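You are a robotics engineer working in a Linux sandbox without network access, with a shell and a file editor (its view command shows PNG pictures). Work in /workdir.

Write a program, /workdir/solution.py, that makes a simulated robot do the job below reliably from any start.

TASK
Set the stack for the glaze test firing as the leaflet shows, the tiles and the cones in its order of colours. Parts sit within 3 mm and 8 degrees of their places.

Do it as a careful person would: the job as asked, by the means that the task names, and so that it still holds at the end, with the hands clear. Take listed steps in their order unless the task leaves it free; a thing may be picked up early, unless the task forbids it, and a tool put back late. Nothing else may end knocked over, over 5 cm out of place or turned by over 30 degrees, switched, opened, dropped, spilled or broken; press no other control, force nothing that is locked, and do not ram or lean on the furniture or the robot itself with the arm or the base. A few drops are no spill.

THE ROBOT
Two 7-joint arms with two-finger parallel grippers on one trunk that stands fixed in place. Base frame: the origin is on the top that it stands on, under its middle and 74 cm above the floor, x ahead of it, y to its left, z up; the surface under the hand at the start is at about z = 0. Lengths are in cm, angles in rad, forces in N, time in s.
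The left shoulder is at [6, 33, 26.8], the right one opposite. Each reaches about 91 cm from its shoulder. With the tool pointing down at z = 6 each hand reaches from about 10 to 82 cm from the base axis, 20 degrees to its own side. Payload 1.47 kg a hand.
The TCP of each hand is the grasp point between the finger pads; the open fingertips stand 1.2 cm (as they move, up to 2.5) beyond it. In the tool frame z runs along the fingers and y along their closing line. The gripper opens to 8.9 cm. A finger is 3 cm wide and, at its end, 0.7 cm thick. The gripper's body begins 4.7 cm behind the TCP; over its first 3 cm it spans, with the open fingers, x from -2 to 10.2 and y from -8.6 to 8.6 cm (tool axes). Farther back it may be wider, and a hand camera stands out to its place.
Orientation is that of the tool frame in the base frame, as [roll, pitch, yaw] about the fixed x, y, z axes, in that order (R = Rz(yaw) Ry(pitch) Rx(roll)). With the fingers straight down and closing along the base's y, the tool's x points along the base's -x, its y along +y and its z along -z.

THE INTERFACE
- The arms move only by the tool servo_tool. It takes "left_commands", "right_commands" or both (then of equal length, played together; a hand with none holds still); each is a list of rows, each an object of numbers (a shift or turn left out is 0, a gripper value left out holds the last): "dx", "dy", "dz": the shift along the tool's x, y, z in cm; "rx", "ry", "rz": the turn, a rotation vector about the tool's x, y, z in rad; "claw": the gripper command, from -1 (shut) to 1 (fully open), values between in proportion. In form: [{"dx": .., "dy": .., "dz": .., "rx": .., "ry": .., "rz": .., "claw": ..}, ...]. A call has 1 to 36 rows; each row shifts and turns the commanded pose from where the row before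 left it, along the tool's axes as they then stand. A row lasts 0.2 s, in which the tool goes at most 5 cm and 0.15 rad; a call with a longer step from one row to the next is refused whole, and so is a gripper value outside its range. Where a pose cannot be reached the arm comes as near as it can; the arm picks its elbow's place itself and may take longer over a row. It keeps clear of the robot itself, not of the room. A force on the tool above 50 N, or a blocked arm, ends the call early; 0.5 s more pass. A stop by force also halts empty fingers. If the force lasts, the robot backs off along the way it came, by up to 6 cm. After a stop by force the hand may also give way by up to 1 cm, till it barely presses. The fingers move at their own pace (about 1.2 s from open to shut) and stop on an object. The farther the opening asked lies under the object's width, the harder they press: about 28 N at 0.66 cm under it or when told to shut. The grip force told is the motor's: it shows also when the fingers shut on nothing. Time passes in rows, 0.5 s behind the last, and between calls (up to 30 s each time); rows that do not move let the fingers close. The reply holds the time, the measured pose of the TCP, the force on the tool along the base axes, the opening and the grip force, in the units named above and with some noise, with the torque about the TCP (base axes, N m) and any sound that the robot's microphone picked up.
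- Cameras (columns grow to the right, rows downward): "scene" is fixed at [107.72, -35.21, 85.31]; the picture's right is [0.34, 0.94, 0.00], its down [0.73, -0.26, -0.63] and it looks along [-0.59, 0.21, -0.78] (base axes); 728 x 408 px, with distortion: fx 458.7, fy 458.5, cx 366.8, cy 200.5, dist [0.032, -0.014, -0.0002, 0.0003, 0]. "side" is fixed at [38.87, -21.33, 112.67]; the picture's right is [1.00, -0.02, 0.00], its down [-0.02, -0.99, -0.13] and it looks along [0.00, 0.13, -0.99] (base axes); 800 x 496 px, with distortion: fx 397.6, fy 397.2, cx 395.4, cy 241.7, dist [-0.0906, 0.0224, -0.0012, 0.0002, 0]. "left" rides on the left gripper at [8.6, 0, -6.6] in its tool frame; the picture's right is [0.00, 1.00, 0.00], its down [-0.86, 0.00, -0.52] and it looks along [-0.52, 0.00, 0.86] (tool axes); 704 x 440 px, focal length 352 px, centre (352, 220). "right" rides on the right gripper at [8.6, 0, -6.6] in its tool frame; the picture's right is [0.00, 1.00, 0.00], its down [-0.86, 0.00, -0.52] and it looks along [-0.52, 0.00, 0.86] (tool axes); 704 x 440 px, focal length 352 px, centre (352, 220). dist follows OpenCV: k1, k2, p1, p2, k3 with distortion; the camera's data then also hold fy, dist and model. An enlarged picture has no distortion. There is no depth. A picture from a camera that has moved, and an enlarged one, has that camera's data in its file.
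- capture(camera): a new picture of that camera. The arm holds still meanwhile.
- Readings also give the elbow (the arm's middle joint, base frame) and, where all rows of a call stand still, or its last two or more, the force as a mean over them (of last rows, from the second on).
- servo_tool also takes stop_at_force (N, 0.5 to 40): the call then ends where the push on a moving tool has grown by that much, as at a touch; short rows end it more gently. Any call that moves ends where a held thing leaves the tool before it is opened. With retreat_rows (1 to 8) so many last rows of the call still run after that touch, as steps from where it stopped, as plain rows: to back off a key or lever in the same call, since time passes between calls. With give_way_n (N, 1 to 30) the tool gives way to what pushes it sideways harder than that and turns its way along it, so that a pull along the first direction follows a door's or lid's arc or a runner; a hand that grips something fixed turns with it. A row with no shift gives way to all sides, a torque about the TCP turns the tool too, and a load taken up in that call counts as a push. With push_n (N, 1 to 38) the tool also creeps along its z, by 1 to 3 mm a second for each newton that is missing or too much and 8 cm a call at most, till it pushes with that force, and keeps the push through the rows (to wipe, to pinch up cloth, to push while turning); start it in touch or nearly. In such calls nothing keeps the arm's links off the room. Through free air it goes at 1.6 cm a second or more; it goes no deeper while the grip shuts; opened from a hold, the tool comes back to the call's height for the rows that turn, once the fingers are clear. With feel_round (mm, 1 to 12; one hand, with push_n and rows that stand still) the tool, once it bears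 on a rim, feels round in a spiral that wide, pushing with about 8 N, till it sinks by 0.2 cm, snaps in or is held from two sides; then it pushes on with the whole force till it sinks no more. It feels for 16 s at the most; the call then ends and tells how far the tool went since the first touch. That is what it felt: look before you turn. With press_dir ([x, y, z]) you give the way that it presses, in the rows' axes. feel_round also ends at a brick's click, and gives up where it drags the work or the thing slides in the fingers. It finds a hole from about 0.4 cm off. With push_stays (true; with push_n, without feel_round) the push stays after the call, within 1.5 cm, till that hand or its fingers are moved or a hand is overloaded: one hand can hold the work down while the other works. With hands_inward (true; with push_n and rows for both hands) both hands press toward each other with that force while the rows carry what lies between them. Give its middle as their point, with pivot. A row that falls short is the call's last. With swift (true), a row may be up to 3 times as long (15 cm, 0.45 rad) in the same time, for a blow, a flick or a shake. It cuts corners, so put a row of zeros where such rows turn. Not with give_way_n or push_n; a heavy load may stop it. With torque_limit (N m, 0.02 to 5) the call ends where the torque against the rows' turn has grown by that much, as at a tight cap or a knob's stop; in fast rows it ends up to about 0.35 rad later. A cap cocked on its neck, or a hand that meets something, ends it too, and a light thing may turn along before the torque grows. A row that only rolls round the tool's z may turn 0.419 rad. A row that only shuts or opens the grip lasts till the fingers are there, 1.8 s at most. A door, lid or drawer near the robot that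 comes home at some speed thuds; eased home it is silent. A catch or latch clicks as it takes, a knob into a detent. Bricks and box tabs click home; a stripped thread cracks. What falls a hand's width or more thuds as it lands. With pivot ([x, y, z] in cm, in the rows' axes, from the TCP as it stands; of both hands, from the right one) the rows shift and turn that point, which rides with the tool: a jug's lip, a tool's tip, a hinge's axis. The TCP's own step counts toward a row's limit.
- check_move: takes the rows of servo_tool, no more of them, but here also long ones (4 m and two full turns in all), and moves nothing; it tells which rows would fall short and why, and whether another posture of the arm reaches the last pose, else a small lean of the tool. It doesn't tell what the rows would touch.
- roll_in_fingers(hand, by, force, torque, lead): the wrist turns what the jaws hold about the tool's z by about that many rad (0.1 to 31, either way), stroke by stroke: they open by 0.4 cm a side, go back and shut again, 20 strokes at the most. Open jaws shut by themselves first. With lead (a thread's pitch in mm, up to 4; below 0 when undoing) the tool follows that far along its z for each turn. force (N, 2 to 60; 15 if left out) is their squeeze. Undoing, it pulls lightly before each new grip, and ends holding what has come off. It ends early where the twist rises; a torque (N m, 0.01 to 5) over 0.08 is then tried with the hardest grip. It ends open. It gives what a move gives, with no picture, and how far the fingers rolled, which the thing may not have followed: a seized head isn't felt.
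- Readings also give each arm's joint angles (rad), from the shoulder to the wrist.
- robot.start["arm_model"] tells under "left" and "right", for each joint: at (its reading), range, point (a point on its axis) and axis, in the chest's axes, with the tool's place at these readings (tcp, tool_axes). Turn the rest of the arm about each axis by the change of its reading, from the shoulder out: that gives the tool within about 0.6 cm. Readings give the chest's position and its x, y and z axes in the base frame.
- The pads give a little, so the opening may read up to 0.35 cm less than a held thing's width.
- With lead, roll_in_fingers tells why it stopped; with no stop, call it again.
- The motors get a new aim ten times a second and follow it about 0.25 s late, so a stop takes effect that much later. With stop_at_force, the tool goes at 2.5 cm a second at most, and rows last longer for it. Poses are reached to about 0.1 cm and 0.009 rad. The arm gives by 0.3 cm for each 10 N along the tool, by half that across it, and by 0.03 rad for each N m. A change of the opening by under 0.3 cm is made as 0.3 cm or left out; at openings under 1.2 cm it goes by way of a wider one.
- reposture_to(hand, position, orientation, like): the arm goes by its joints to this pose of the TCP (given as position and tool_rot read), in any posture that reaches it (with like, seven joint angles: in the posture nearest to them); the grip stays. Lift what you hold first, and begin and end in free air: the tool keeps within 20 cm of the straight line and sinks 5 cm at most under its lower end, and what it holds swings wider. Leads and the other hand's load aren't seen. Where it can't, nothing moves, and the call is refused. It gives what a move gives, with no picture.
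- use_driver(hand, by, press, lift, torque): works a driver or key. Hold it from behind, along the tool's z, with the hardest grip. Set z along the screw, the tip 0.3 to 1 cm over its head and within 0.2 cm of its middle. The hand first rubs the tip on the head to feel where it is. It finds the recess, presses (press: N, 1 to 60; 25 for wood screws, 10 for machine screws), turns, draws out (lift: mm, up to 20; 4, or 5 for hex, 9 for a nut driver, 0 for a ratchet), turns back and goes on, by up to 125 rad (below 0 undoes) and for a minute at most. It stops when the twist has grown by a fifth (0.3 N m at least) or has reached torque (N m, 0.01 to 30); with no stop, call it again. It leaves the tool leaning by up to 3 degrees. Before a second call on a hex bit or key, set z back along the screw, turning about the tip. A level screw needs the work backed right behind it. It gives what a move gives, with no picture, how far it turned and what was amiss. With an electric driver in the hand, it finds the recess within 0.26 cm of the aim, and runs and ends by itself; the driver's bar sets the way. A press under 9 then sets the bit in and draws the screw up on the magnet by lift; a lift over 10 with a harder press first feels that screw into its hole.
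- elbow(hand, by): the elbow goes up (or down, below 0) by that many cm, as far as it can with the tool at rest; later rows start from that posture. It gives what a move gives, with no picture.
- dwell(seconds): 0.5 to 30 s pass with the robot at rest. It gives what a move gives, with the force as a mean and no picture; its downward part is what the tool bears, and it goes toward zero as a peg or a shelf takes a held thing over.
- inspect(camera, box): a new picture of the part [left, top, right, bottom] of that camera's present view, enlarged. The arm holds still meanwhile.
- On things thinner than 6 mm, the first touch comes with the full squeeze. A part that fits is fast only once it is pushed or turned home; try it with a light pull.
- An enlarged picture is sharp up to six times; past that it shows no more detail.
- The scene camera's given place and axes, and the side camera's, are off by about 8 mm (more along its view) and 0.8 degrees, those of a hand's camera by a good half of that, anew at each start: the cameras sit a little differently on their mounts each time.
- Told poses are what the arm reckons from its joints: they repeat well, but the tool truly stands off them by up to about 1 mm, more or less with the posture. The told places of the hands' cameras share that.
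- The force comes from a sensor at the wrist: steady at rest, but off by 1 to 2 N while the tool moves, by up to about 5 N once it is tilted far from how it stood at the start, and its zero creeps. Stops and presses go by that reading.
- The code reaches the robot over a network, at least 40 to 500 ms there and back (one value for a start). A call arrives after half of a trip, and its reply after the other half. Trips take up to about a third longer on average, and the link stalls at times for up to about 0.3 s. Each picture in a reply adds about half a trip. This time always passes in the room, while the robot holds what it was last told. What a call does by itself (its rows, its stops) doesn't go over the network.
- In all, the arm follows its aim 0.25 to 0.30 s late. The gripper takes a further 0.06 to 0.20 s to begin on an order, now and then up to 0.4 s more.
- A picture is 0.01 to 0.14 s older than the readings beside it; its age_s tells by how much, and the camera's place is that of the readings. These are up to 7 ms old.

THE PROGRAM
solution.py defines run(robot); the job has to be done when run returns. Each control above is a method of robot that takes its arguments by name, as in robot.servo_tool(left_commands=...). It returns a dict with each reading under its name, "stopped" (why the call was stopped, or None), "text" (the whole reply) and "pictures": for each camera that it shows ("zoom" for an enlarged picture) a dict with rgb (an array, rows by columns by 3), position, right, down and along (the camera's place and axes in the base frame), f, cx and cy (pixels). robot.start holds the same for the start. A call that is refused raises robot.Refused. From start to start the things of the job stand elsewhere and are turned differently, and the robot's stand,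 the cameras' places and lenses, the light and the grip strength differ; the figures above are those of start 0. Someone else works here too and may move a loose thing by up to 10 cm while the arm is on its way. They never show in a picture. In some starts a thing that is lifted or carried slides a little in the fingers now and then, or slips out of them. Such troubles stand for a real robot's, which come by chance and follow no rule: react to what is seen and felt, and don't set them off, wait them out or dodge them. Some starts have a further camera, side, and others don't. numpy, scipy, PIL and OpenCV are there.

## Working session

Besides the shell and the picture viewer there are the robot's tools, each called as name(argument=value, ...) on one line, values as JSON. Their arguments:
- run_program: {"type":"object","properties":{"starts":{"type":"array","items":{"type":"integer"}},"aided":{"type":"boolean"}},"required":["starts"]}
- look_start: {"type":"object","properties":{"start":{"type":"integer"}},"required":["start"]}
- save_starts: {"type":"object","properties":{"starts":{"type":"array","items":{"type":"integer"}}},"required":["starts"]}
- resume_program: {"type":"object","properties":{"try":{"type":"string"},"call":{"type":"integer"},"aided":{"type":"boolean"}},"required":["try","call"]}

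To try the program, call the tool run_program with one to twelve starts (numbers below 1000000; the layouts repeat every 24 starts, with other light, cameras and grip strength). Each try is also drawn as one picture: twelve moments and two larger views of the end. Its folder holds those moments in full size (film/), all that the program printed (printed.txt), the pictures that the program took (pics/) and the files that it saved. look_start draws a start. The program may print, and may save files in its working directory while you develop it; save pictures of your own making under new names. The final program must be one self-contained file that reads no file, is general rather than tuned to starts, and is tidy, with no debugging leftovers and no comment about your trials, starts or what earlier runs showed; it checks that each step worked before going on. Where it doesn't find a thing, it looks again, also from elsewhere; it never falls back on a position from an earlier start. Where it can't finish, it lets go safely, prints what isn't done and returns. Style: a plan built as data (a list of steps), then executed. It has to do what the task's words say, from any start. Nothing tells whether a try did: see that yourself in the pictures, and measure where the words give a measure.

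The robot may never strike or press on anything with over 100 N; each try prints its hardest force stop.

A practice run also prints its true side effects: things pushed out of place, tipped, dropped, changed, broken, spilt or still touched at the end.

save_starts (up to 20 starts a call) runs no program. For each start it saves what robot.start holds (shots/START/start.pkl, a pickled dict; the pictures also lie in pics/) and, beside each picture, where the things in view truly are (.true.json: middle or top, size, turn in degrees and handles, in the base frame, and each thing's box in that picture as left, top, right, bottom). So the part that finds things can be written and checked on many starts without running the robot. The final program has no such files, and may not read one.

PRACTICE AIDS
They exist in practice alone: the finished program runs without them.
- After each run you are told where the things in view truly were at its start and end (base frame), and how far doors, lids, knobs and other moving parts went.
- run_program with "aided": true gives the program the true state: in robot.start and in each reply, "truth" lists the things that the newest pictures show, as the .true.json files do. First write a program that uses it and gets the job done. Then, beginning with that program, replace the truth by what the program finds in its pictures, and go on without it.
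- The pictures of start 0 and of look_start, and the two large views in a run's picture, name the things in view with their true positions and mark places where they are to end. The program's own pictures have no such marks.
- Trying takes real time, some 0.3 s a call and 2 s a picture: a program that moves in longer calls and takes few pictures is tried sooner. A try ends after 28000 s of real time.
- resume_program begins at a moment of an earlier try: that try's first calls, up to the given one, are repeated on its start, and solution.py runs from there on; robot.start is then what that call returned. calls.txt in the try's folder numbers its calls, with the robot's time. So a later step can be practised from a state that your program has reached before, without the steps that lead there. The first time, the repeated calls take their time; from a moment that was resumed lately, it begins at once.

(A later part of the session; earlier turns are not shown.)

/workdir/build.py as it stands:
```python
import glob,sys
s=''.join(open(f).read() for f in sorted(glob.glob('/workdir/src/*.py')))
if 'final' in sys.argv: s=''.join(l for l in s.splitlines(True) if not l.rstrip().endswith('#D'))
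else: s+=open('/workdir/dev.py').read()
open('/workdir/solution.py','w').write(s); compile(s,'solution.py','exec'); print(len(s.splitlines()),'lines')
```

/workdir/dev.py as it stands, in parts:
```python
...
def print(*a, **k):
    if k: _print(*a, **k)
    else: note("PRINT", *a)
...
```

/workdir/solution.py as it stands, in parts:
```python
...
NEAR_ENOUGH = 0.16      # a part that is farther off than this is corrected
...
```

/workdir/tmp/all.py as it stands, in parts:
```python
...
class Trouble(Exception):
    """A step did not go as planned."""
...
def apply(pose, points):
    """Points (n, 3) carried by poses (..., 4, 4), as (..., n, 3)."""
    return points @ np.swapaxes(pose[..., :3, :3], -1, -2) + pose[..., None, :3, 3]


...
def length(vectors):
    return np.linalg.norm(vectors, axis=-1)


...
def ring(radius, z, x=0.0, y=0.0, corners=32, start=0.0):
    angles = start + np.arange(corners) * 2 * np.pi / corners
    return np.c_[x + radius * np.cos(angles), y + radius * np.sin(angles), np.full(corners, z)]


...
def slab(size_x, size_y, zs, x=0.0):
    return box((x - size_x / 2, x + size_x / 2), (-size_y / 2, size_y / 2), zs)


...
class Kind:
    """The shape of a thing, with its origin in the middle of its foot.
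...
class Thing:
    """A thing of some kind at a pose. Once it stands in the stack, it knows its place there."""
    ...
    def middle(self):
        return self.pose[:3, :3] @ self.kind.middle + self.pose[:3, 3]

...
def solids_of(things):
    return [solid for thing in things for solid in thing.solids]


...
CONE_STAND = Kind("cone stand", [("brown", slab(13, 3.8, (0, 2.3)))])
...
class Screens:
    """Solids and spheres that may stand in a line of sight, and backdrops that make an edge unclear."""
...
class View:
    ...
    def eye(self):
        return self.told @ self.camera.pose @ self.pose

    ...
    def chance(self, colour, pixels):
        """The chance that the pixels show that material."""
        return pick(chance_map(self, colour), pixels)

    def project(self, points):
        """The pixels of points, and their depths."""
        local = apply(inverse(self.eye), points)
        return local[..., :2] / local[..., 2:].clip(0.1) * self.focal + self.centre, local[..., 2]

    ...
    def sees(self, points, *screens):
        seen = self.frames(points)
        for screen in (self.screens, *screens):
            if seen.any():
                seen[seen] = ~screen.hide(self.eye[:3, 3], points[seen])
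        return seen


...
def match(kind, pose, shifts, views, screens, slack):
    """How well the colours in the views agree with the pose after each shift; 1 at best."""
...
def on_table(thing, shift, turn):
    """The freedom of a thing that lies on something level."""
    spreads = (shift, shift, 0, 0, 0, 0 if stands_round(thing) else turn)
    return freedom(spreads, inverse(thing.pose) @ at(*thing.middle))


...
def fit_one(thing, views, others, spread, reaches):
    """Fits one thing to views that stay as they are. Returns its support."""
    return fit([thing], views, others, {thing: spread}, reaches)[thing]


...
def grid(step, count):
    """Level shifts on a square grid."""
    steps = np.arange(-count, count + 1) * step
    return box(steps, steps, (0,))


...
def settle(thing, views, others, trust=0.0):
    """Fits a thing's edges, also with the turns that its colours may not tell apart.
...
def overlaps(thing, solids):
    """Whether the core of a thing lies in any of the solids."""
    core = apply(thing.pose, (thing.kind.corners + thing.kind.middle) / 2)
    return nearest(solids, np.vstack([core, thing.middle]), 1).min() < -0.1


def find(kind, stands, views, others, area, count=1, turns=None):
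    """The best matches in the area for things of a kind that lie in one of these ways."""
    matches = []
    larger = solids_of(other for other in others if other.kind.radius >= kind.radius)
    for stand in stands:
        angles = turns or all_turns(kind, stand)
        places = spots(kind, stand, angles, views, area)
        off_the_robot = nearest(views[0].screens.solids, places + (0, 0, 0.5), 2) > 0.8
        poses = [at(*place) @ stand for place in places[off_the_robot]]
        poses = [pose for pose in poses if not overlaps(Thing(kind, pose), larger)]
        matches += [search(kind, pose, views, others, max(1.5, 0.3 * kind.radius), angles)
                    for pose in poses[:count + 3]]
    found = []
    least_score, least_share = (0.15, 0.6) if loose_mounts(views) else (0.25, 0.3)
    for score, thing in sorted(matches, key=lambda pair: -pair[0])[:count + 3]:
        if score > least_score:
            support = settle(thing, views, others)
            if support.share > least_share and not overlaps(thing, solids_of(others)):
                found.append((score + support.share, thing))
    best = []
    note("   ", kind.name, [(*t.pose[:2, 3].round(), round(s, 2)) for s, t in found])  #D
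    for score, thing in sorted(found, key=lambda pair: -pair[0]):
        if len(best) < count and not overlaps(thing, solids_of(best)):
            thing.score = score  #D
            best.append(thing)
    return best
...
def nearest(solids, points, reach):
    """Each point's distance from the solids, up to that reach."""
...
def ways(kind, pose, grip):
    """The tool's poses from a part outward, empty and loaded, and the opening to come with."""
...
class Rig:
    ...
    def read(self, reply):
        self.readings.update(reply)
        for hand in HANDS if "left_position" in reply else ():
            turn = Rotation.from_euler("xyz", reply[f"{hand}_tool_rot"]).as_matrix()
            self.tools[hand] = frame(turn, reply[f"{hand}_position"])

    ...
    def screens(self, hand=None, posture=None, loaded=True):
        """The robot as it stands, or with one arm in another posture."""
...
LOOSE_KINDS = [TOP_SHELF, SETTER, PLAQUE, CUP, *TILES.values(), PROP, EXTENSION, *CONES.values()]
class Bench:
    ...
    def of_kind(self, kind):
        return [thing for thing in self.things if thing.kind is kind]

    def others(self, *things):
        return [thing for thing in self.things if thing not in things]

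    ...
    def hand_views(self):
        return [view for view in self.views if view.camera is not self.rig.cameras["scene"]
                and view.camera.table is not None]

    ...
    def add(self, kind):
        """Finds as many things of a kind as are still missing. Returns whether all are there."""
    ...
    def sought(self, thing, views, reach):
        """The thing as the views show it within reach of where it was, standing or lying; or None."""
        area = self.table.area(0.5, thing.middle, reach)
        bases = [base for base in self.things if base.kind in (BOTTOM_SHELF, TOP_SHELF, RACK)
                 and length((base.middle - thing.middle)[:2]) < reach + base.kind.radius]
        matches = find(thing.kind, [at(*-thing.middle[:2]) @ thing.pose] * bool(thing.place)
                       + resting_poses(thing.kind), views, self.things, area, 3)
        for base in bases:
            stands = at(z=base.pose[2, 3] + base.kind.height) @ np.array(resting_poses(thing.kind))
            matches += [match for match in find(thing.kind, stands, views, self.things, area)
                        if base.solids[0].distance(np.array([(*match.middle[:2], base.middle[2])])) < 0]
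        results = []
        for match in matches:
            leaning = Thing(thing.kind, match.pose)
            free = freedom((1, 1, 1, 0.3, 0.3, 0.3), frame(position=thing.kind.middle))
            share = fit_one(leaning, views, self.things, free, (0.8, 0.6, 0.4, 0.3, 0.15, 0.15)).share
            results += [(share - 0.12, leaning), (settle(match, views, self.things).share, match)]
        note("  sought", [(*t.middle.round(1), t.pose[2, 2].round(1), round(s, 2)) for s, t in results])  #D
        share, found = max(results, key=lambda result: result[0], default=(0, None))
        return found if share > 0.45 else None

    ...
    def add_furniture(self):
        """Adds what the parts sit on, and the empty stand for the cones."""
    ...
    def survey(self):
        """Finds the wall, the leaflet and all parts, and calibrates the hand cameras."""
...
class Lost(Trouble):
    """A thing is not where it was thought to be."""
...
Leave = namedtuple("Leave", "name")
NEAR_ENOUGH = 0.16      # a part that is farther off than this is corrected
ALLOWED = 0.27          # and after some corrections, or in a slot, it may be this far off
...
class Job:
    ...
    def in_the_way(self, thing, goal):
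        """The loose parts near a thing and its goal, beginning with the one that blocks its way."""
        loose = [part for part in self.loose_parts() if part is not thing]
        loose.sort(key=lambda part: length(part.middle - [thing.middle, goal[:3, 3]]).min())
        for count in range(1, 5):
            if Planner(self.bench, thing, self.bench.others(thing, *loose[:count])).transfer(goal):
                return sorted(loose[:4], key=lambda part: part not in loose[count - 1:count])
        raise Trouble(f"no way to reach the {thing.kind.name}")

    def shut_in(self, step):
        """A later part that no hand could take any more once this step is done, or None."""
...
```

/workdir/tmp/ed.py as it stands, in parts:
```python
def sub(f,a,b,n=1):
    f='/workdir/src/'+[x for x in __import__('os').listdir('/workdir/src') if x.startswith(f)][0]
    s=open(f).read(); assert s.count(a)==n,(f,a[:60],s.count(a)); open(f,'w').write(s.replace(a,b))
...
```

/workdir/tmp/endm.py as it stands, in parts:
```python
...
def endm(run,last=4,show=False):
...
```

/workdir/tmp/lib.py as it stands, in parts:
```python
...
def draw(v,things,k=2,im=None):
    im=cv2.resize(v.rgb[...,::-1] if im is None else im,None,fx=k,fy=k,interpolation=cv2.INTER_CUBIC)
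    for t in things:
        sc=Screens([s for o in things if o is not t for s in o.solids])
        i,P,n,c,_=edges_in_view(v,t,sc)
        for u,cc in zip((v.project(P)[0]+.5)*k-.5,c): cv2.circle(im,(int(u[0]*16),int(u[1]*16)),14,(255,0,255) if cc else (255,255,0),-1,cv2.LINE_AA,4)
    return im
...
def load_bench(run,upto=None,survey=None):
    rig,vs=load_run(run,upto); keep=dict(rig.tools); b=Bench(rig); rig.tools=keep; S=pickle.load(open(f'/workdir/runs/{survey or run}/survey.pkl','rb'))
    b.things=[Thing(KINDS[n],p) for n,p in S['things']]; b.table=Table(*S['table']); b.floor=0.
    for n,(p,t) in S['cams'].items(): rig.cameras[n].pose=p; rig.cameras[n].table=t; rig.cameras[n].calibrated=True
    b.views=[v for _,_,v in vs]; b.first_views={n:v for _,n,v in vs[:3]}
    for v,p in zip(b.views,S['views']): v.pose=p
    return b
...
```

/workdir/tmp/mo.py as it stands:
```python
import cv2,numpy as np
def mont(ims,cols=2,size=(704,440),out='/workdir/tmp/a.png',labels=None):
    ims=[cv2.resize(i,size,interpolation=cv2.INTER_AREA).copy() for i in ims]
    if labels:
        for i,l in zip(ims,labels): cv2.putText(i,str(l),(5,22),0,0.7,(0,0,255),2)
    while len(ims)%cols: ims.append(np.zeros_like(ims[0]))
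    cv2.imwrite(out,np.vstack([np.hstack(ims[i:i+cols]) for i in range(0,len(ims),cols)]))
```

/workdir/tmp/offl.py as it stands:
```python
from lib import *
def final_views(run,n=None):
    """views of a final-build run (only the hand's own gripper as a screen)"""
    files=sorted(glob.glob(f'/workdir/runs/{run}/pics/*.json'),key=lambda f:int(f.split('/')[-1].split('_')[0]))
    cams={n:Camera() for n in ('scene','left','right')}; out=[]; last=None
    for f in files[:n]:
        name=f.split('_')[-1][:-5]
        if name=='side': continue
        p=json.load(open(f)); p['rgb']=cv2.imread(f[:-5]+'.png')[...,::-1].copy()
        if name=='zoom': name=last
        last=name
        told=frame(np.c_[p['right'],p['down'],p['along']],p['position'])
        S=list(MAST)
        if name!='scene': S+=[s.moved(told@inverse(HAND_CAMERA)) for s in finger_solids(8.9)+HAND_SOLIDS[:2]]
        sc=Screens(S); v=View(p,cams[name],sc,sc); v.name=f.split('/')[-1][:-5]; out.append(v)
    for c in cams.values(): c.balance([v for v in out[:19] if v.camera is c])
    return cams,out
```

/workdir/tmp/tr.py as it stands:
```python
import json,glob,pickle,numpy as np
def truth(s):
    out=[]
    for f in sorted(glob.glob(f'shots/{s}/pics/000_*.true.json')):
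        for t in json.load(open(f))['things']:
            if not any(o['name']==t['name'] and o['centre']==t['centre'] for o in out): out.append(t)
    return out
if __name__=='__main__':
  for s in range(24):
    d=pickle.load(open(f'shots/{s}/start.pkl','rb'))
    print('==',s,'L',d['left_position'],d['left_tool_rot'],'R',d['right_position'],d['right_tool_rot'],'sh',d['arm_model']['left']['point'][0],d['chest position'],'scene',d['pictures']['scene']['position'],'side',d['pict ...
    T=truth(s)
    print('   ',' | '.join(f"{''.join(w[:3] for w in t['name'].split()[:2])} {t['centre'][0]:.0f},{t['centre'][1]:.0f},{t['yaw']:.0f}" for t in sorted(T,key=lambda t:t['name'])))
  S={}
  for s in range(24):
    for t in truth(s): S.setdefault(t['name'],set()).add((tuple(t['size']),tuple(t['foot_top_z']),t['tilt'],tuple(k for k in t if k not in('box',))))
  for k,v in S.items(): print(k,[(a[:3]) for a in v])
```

```bash
cd /workdir && rm -rf /tmp/src_v2 && cp -r src /tmp/src_v2 && cd tmp && cat ed.py && python - <<'EOF'
from ed import *
sub('45','''def find(kind, stands, views, others, area, count=1, turns=None):
    """The best matches in the area for things of a kind that lie in one of these ways."""
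    matches = []
''','''def weight_of(support):
    """How much a fit tells, from 0 to 1; a few edge points can meet edges by chance."""
    return support.count / (support.count + 30)


def find(kind, stands, views, others, area, count=1, turns=None):
    """The best matches in the area for things of a kind that lie in one of these ways."""
    matches, robot = [], views[0].screens.solids
''')
sub('45','''        off_the_robot = nearest(views[0].screens.solids, places + (0, 0, 0.5), 2) > 0.8
''','''        off_the_robot = nearest(robot, places + (0, 0, 0.5), 2) > 0.8
''')
sub('45','''            support = settle(thing, views, others)
            if support.share > least_share and not overlaps(thing, solids_of(others)):
                found.append((score + support.share, thing))
''','''            support = settle(thing, views, others)
            weight = weight_of(support)
            if weight * support.share > least_share and not overlaps(thing, robot + solids_of(others)):
                found.append((weight * (score + support.share), thing))
''')
sub('70','''            share = fit_one(leaning, views, self.things, free, (0.8, 0.6, 0.4, 0.3, 0.15, 0.15)).share
            results += [(share - 0.12, leaning), (settle(match, views, self.things).share, match)]
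''','''            tilted = fit_one(leaning, views, self.things, free, (0.8, 0.6, 0.4, 0.3, 0.15, 0.15))
            level = settle(match, views, self.things)
            results += [(weight_of(tilted) * (tilted.share - 0.12), leaning),
                        (weight_of(level) * level.share, match)]
''')
sub('70','return found if share > 0.45 else None','return found if share > 0.42 else None')
sub('99','''        raise Trouble(f"no way to reach the {thing.kind.name}")

    def shut_in''','''        raise Lost(thing, "seems to be out of reach")

    def shut_in''')
sub('99','NEAR_ENOUGH = 0.16','NEAR_ENOUGH = 0.14')
EOF
cd .. && diff -r /tmp/src_v2 src; cat > tmp/t127.py <<'EOF'
"""offline survey of recorded dev runs against their own survey"""
from lib import *
import lib
lib.note=lambda *a: LOG.append(a)
for pre in sys.argv[1:]:
  for r in sorted(glob.glob(f'/workdir/runs/{pre}*')):
    run=r.split('/')[-1]
    try: S=pickle.load(open(r+'/survey.pkl','rb'))
    except Exception: continue
    cal=[int(l[1:].split()[0]) for l in open(r+'/log.txt') if ' add cone stand' in l][0]
    b=load_bench(run,cal); ref=b.things; b.things=ref[:2]; LOG=[]
    miss=[k.name for k in LOOSE_KINDS if not b.add(k)]
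    if not miss: b.add_furniture()
    bad=[(t.kind.name,t.middle.round()) for t in b.things if min([length(q.middle-t.middle) for q in ref if q.kind is t.kind] or [9])>.3]
    gaps=[]
    for a in LOG:
        if a[0]=='   ':
            c=sorted(a[2],key=lambda x:-x[2]); n=3 if a[1] in('prop','extension') else 1; u=[]
            for x in c:
                if all(abs(x[0]-y[0])+abs(x[1]-y[1])>4 for y in u): u.append(x)
            if len(u)>n and u[n-1][2]-u[n][2]<.5: gaps.append((a[1],u[n-1],u[n]))
    print(run,len(b.things),len(ref),miss,bad,'least',round(min(t.score for t in b.things if hasattr(t,'score') and t.kind is not CONE_STAND),2),gaps,flush=True)
EOF
cd tmp; export OMP_NUM_THREADS=1; (python t127.py 033 028_start109 021_start8 019_start10 > e1.txt 2>&1 &); python t127.py 029 032 027_start95 > e2.txt 2>&1; sleep 5; cat e1.txt e2.txt
```

```text
def sub(f,a,b,n=1):
    f='/workdir/src/'+[x for x in __import__('os').listdir('/workdir/src') if x.startswith(f)][0]
    s=open(f).read(); assert s.count(a)==n,(f,a[:60],s.count(a)); open(f,'w').write(s.replace(a,b))
def between(f,a,b,new):
    """replace from a up to (not including) b"""
    f='/workdir/src/'+[x for x in __import__('os').listdir('/workdir/src') if x.startswith(f)][0]
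    s=open(f).read(); assert s.count(a)==1,(a,s.count(a)); i=s.index(a); j=s.index(b,i+1) if b else len(s); open(f,'w').write(s[:i]+new+s[j:])
diff -r /tmp/src_v2/45_fit.py src/45_fit.py
261a262,266
> def weight_of(support):
>     """How much a fit tells, from 0 to 1; a few edge points can meet edges by chance."""
>     return support.count / (support.count + 30)
> 
> 
264c269
<     matches = []
---
>     matches, robot = [], views[0].screens.solids
269c274
<         off_the_robot = nearest(views[0].screens.solids, places + (0, 0, 0.5), 2) > 0.8
---
>         off_the_robot = nearest(robot, places + (0, 0, 0.5), 2) > 0.8
279,280c284,286
<             if support.share > least_share and not overlaps(thing, solids_of(others)):
<                 found.append((score + support.share, thing))
---
>             weight = weight_of(support)
>             if weight * support.share > least_share and not overlaps(thing, robot + solids_of(others)):
>                 found.append((weight * (score + support.share), thing))
diff -r /tmp/src_v2/70_bench.py src/70_bench.py
252,253c252,255
<             share = fit_one(leaning, views, self.things, free, (0.8, 0.6, 0.4, 0.3, 0.15, 0.15)).share
<             results += [(share - 0.12, leaning), (settle(match, views, self.things).share, match)]
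---
>             tilted = fit_one(leaning, views, self.things, free, (0.8, 0.6, 0.4, 0.3, 0.15, 0.15))
>             level = settle(match, views, self.things)
>             results += [(weight_of(tilted) * (tilted.share - 0.12), leaning),
>                         (weight_of(level) * level.share, match)]
256c258
<         return found if share > 0.45 else None
---
>         return found if share > 0.42 else None
diff -r /tmp/src_v2/99_run.py src/99_run.py
9c9
< NEAR_ENOUGH = 0.16      # a part that is farther off than this is corrected
---
> NEAR_ENOUGH = 0.14      # a part that is farther off than this is corrected
97c97
<         raise Trouble(f"no way to reach the {thing.kind.name}")
---
>         raise Lost(thing, "seems to be out of reach")
033_start144 21 21 [] [] least 1.11 []
033_start145 21 21 [] [] least 1.22 [('cone stand', (23.0, -35.0, 1.02), (-10.0, 55.0, 0.75))]
033_start146 21 21 [] [] least 1.16 []
033_start147 21 21 [] [] least 1.3 []
033_start148 21 21 [] [] least 1.15 []
033_start149 21 21 [] [] least 1.0 []
033_start150 21 21 [] [] least 1.06 []
033_start151 21 21 [] [] least 1.07 []
033_start152 21 21 [] [] least 1.2 []
033_start153 21 21 [] [] least 1.14 [('setter', (36.0, -2.0, 1.4), (31.0, -0.0, 0.92))]
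033_start154 21 21 [] [] least 1.04 []
033_start155 21 21 [] [] least 1.02 []
028_start109 21 21 [] [] least 1.2 []
021_start8 21 21 [] [] least 1.15 []
019_start10 21 21 [] [] least 1.14 []
029_start120 21 21 [] [] least 1.26 []
029_start121 21 21 [] [] least 1.14 []
029_start122 21 21 [] [] least 1.3 [('cone stand', (23.0, -35.0, 1.12), (29.0, -72.0, 0.79))]
029_start123 21 21 [] [] least 1.18 []
029_start124 20 20 [] [] least 1.07 []
029_start125 21 21 [] [] least 1.18 []
029_start126 21 21 [] [] least 1.23 []
029_start127 21 21 [] [] least 1.16 []
029_start128 20 21 [] [] least 1.25 []
029_start129 21 21 [] [] least 1.03 []
029_start130 21 21 [] [] least 1.2 []
029_start131 21 21 [] [] least 0.99 []
032_start110 21 21 [] [] least 1.07 [('setter', (20.0, 23.0, 1.07), (37.0, 14.0, 0.82))]
032_start119 21 21 [] [] least 1.19 []
032_start124 20 20 [] [] least 0.93 []
032_start134 21 21 [] [] least 1.2 []
032_start139 21 21 [] [] least 1.13 []
032_start141 21 21 [] [] least 1.19 []
027_start95 21 21 [] [] least 1.14 [('cone stand', (70.0, -89.0, 0.9), (55.0, -51.0, 0.84))]
```

```bash
cd /workdir && sed -n 1,151p src/30_parts.py | sed -n 20,151p; cd tmp; export OMP_NUM_THREADS=1; cat > t128.py <<'EOF'
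from lib import *
ims=[]
for run in ['029_start128','033_start148','033_start145','032_start141']:
    cal=[int(l[1:].split()[0]) for l in open(f'/workdir/runs/{run}/log.txt') if ' add cone stand' in l][0]
    b=load_bench(run,cal); t=b.of_kind(CONE_STAND)
    if not t: continue
    t=t[0]; print(run,t.middle,settle(t,b.hand_views(),b.things))
    vs=sorted([v for v in b.hand_views() if v.sees(apply(t.pose,t.kind.corners)).all()],key=lambda v:length(v.eye[:3,3]-t.middle))[:3]
    row=[]
    for v in vs:
        u=v.project(t.middle[None])[0][0].astype(int); row.append(cv2.copyMakeBorder(draw(v,[t],3),200,200,200,200,0)[3*u[1]+50:3*u[1]+350,3*u[0]:3*u[0]+400])
    row+=[row[0]*0]*(3-len(row)); ims.append(np.hstack(row))
cv2.imwrite('a.png',np.vstack(ims))
EOF
python t128.py
```

```text
                count = max(1, round(length(b - a) / spacing))
                rows += [(a + (b - a) * (n + 0.5) / count, (b - a) / length(b - a), faces, middle,
                          colour or "") for n in range(count)]
    return Edges(*map(np.array, zip(*rows)))


# Where the jaws take a thing: a point between the pads, its width there along y, and how
# much worse this is than the best place.
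Hold = namedtuple("Hold", "point width cost", defaults=[0])


class Kind:
    """The shape of a thing, with its origin in the middle of its foot.

    pieces and marks are (colour, corners), and bulk is what takes up room if the pieces do
    not. turns counts the turns about z that leave it the same (0: it is round); stands is its
    pose before the job, and falls are the turns (axis, angle) with which it may lie after a fall.
    """

    def __init__(self, name, pieces, marks=(), turns=2, holds=(), stands=at(), falls=(), count=1,
                 bulk=()):
        self.name, self.turns, self.holds = name, turns, holds
        self.stands, self.falls, self.count = stands, falls, count
        self.solids = [Solid(corners) for corners in bulk or [corners for _, corners in pieces]]
        self.edges = edges_of([*pieces, *marks])
        self.corners = np.vstack([corners for _, corners in pieces])
        self.height = self.corners[:, 2].max()
        self.middle = np.array([0, 0, self.height / 2])
        self.radius = length(self.corners - self.middle).max()
        self.patches = [(colour, corners) for colour, corners in (*pieces, *marks) if colour]

    def skin(self):
        return skin(self.solids, max(1.2, self.radius / 6))


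class Thing:
    """A thing of some kind at a pose. Once it stands in the stack, it knows its place there."""

    def __init__(self, kind, pose):
        self.kind, self.pose, self.place = kind, pose, None

    @property
    def middle(self):
        return self.pose[:3, :3] @ self.kind.middle + self.pose[:3, 3]

    @property
    def solids(self):
        return [solid.moved(self.pose) for solid in self.kind.solids]


def solids_of(things):
    return [solid for thing in things for solid in thing.solids]


def symmetries(kind, round_count=24):
    count = kind.turns or round_count
    return frame(spin(2, np.arange(count) * 2 * np.pi / count))


def aligned(kind, pose, like):
    """The pose, turned by that symmetry of the kind which brings it nearest to another pose."""
    poses = pose @ symmetries(kind, 360)
    return poses[gap(poses, like)[1].argmin()]


def resting_poses(kind):
    """The poses in which a thing may stand or lie on something level, over the origin."""
    poses = [kind.stands]
    for fall in kind.falls:
        turn = frame(spin(*fall))
        poses.append(at(*-turn[:2, :3] @ kind.middle, -apply(turn, kind.corners)[:, 2].min()) @ turn)
    return poses


def triangle(side, z, x=0.0, y=0.0):
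    return ring(side / np.sqrt(3), z, x, y, corners=3, start=np.pi / 2)


FLAT = (0, np.pi / 2)
BAR = (0.0, -0.2)
DOTS = [(0.0, 6.2), (-8.3, -6.2), (8.3, -6.2)]
SLOTS = [(-4.9, 0.0), (0.0, 0.0), (4.9, 0.0)]
SOCKETS = [(-3.2, -0.27), (0.0, -0.27), (3.2, -0.27)]

BOTTOM_SHELF = Kind(
    "bottom shelf", [(None, slab(22, 18, (0, 1.6)))],
    [("white", slab(22, 18, (1.6,))), ("tan", slab(15.4, 3.8, (1.6,)) + (*BAR, 0))]
    + [("tan", ring(1.8, 1.6, x, y)) for x, y in DOTS], turns=1)
TOP_SHELF = Kind(
    "top shelf", [(None, slab(20.5, 16, (0, 0.9)))], [("white", slab(20.5, 16, (0.9,)))],
    stands=at(z=2.8))
SETTER = Kind(
    "setter", [("cream", slab(15, 3.4, (0, 2)))],
    [(None, slab(3.7, 0.9, (2.0,), x)) for x, _ in SLOTS],
    holds=[Hold((x, 0, 1.45), 3.4, abs(x)) for x in (0, -2.5, 2.5, -5, 5)])
TILES = {colour: Kind(
    f"{colour} tile", [(colour, slab(3.55, 0.77, (2.15, 5.95))), (None, slab(3.55, 0.77, (0, 2.15)))],
    holds=[Hold((0, 0, 3.9), 0.8)], stands=at(z=0.6),
    falls=[FLAT, (0, 0), (0, 1.1), (0, 2.0), (1, np.pi / 2)]) for colour in ("red", "green", "blue")}
PROP = Kind(
    "prop", [("cream", cylinder(1.5, 0, 5)), (None, cylinder(0.72, 5, 5.85))], turns=0,
    holds=[Hold((0, 0, 3.5), 3.0)], falls=[FLAT], count=3)
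EXTENSION = Kind(
    "extension", [("tan", cylinder(1.5, 0, 2.8))], [(None, ring(0.78, 2.8))], turns=0,
    holds=[Hold((0, 0, 1.6), 3.0), Hold((0, 0, 2.2), 3.0, 4)], falls=[FLAT], count=3)
PLAQUE = Kind(
    "plaque", [("orange", slab(10.5, 3.6, (0, 1.6)))],
    [(None, triangle(2.04, 1.6, x, y)) for x, y in SOCKETS], turns=1,
    holds=[Hold((x, 0, 1.35), 3.6, abs(x)) for x in (0, -2, 2, -4, 4)])
CONES = {colour: Kind(
    f"{colour} cone", [(colour, np.vstack([triangle(1.8, 0), triangle(1.8, 2.5), triangle(0.7, 6)]))],
    turns=3, holds=[Hold((0, 0.26, 2.55), 1.56), Hold((0, 0.2, 3.7), 1.35, 25)],
    falls=[FLAT]) for colour in ("yellow", "pink", "grey")}
CUP = Kind(
    "cup", [("teal", np.vstack([ring(2.0, 0), ring(2.59, 0.94), ring(2.7, 5.5)]))],
    [(None, ring(2.28, 5.5))], turns=0, holds=[Hold((0, 0, 3.2), 5.4)], falls=[(0, 1.547)])
# How deep a part sinks into or onto the one that takes it.
SINKS = {EXTENSION: 0.85, **dict.fromkeys(TILES.values(), 1.4), **dict.fromkeys(CONES.values(), 1.1)}
RACK = Kind("tile rack", [("brown", slab(18, 4.5, (0, 1.9)))])
CONE_STAND = Kind("cone stand", [("brown", slab(13, 3.8, (0, 2.3)))])
SHELF_REST = Kind("shelf rest", [("brown", slab(9.4, 10.2, (0, 2.8)))])
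SHEET = np.array([(x, y, z) for x in (-21.05, 21.05) for y, z in ((0, 0.45), (15.05, 26.55))])
LEAFLET = Kind(
    "leaflet", [("white", np.vstack([SHEET, SHEET.mean(0) + (0, 0.01, 0)]))], turns=1,
    bulk=[np.vstack([SHEET, box((-21, 21), (0, 20), (0,))])])
# The sheet's axes from its top left corner, and where on it the tiles and cones are drawn.
SHEET_AXES = frame(spin(0, -2.094), SHEET[1])
DRAWN_TILES = [(24.4, 6.0), (26.0, 6.35), (27.6, 6.65)]
DRAWN_CONES = [(16.4, 23.3), (17.4, 23.45), (18.45, 23.6)]


029_start128 [95.184 -6.555  1.15 ] Support(share=0.5210198922267898, count=1062)
033_start148 [ 23.    -55.169   1.15 ] Support(share=0.684259674239907, count=952)
033_start145 [ 22.938 -35.029   1.15 ] Support(share=0.6298416723703822, count=1116)
032_start141 [75.044 -7.011  1.15 ] Support(share=0.5974121929264952, count=1344)
```

View /workdir/tmp/a.png

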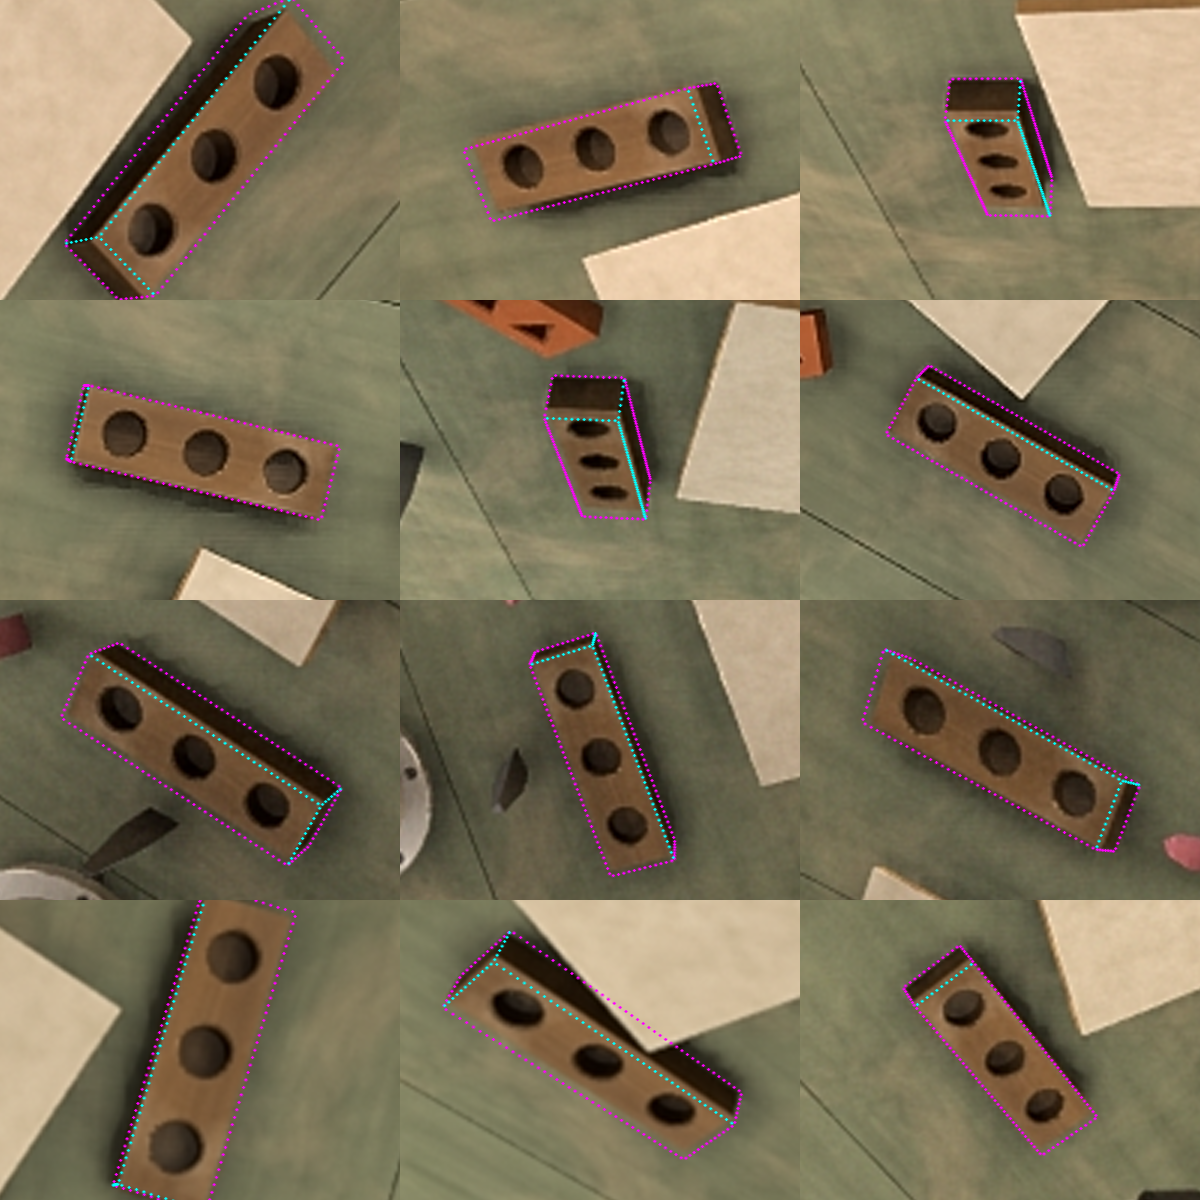

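```bash
cd /workdir/tmp; export OMP_NUM_THREADS=1; cat > t129.py <<'EOF'
from lib import *
D=[]
for run in ['029_start128','033_start148','033_start145','032_start141']:
    cal=[int(l[1:].split()[0]) for l in open(f'/workdir/runs/{run}/log.txt') if ' add cone stand' in l][0]
    b=load_bench(run,cal); t=b.of_kind(CONE_STAND)[0]; D.append((b.hand_views(),b.others(t),t.pose))
def mk(L,W,H,r,p): return Kind('s',[(None,slab(L,W,(0,H)))],[('brown',slab(L,W,(H,)))]+[(None,ring(r,H,x)) for x in (-p,0,p)])
def sc(x):
    k=mk(*x); out=[]
    for vs,o,P in D:
        t=Thing(k,P); out.append(fit_one(t,vs,o,on_table(t,.3,.05),(.3,.15)).share)
    return np.mean(out)
x=np.array([12.7,3.6,2.2,1.05,4.0]); best=sc(x)
for step in (.2,.1,.05):
    for i in list(range(5))*2:
        for d in (step,-step):
            y=x.copy(); y[i]+=d; s=sc(y)
            if s>best: x,best=y,s; break
    print(x,best,flush=True)
k=mk(*x)
for vs,o,P in D: print(match(k,P,grid(.1,1),vs,Screens(solids_of(o)),.1).max().round(2),match(CONE_STAND,P,grid(.1,1),vs,Screens(solids_of(o)),.1).max().round(2))
EOF
python t129.py
```

```text
[12.9   3.8   1.8   1.05  4.2 ] 0.8868074470150176
[13.    3.8   1.8   1.05  4.2 ] 0.8878007136734911
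[12.95  3.75  1.85  1.1   4.2 ] 0.9045531064622229
0.32 0.23
0.5 0.32
0.55 0.41
0.49 0.33
```

```bash
cd /workdir/tmp; export OMP_NUM_THREADS=1; python - <<'EOF'
from ed import *
sub('30','''CONE_STAND = Kind("cone stand", [("brown", slab(13, 3.8, (0, 2.3)))])
''','''CONE_STAND = Kind(
    "cone stand", [(None, slab(13, 3.8, (0, 1.85)))],
    [("brown", slab(13, 3.8, (1.85,)))] + [(None, ring(1.1, 1.85, x)) for x in (-4.2, 0, 4.2)])
''')
s=open('t127.py').read()
s=s.replace("for q in ref if q.kind is t.kind] or [9])>.3]","for q in ref if q.kind is t.kind] or [9])>.5]").replace("gaps,flush","[(*t.middle[:2].round(),round(t.score,2)) for t in b.of_kind(CONE_STAND)],gaps,flush")
open('t127.py','w').write(s)
EOF
(python t127.py 033 028_start109 021_start8 019_start10 026_start66 018_start23 > e1.txt 2>&1 &); python t127.py 029 032 027_start95 > e2.txt 2>&1; sleep 8; cat e1.txt e2.txt
```

```text
033_start144 21 21 [] [] least 1.11 [(75.0, -7.0, 1.23)] []
033_start145 21 21 [] [] least 1.22 [(23.0, -35.0, 1.41)] []
033_start146 21 21 [] [] least 1.16 [(23.0, -35.0, 1.46)] []
033_start147 21 21 [] [] least 1.3 [(23.0, -40.0, 1.29)] []
033_start148 21 21 [] [] least 1.15 [(23.0, -55.0, 1.4)] []
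033_start149 21 21 [] [] least 1.0 [(23.0, -35.0, 1.34)] []
033_start150 21 21 [] [] least 1.06 [(23.0, -35.0, 1.27)] []
033_start151 21 21 [] [] least 1.07 [(23.0, -30.0, 1.27)] []
033_start152 21 21 [] [] least 1.2 [(95.0, -7.0, 1.28)] []
033_start153 21 21 [] [] least 1.14 [(95.0, -7.0, 1.24)] [('setter', (36.0, -2.0, 1.4), (31.0, -0.0, 0.92))]
033_start154 21 21 [] [] least 1.04 [(85.0, -7.0, 1.3)] []
033_start155 21 21 [] [] least 1.02 [(23.0, -25.0, 1.37)] []
028_start109 21 21 [] [] least 1.2 [(75.0, -7.0, 1.4)] []
021_start8 21 21 [] [] least 1.15 [(95.0, -7.0, 1.3)] []
019_start10 21 21 [] [] least 1.14 [(85.0, -7.0, 1.23)] [('cone stand', (85.0, -7.0, 1.23), (119.0, -26.0, 0.82))]
026_start66 21 21 [] [] least 1.13 [(85.0, -7.0, 1.22)] []
018_start23 21 21 [] [] least 1.02 [(55.0, -51.0, 1.21)] []
029_start120 21 21 [] [] least 1.26 [(75.0, -7.0, 1.17)] []
029_start121 21 21 [] [] least 1.14 [(23.0, -35.0, 1.4)] []
029_start122 21 21 [] [] least 1.3 [(23.0, -35.0, 1.5)] []
029_start123 21 21 [] [] least 1.18 [(23.0, -40.0, 1.34)] []
029_start124 21 20 [] [('cone stand', array([ 23., -55.,   1.]))] least 1.07 [(23.0, -55.0, 1.15)] []
029_start125 21 21 [] [] least 1.18 [(23.0, -35.0, 1.33)] []
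029_start126 21 21 [] [] least 1.23 [(23.0, -35.0, 1.36)] []
029_start127 21 21 [] [] least 1.16 [(23.0, -30.0, 1.49)] []
029_start128 21 21 [] [('cone stand', array([93., -7.,  1.]))] least 1.25 [(93.0, -7.0, 0.88)] []
029_start129 21 21 [] [('cone stand', array([93., -7.,  1.]))] least 1.03 [(93.0, -7.0, 0.83)] [('cone stand', (93.0, -7.0, 0.83), (105.0, -36.0, 0.79))]
029_start130 21 21 [] [] least 1.2 [(85.0, -7.0, 1.28)] []
029_start131 21 21 [] [] least 0.99 [(23.0, -25.0, 1.39)] []
032_start110 21 21 [] [] least 1.07 [(95.0, -7.0, 1.23)] [('setter', (20.0, 23.0, 1.07), (37.0, 14.0, 0.82)), ('cone stand', (95.0, -7.0, 1.23), (129.0, -4.0, 0.84))]
032_start119 21 21 [] [] least 1.19 [(55.0, -51.0, 1.27)] []
032_start124 21 20 [] [('cone stand', array([ 23., -55.,   1.]))] least 0.93 [(23.0, -55.0, 1.14)] []
032_start134 21 21 [] [] least 1.2 [(95.0, -7.0, 1.25)] []
032_start139 21 21 [] [] least 1.13 [(85.0, -7.0, 1.32)] []
032_start141 21 21 [] [] least 1.19 [(75.0, -7.0, 1.37)] []
027_start95 21 21 [] [('cone stand', array([ 55., -51.,   1.]))] least 1.14 [(55.0, -51.0, 1.34)] []
```

```bash
cd /workdir && python build.py final && python tmp/lint.py && cp solution.py tmp/final_v3.py && wc -l solution.py && grep -n "#D\|note(\|dump(\|open(\|truth" solution.py
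```

```text
2768 lines
unused globals ['run', '_']
stored only set()
long []
2769 lines
2768 solution.py
```

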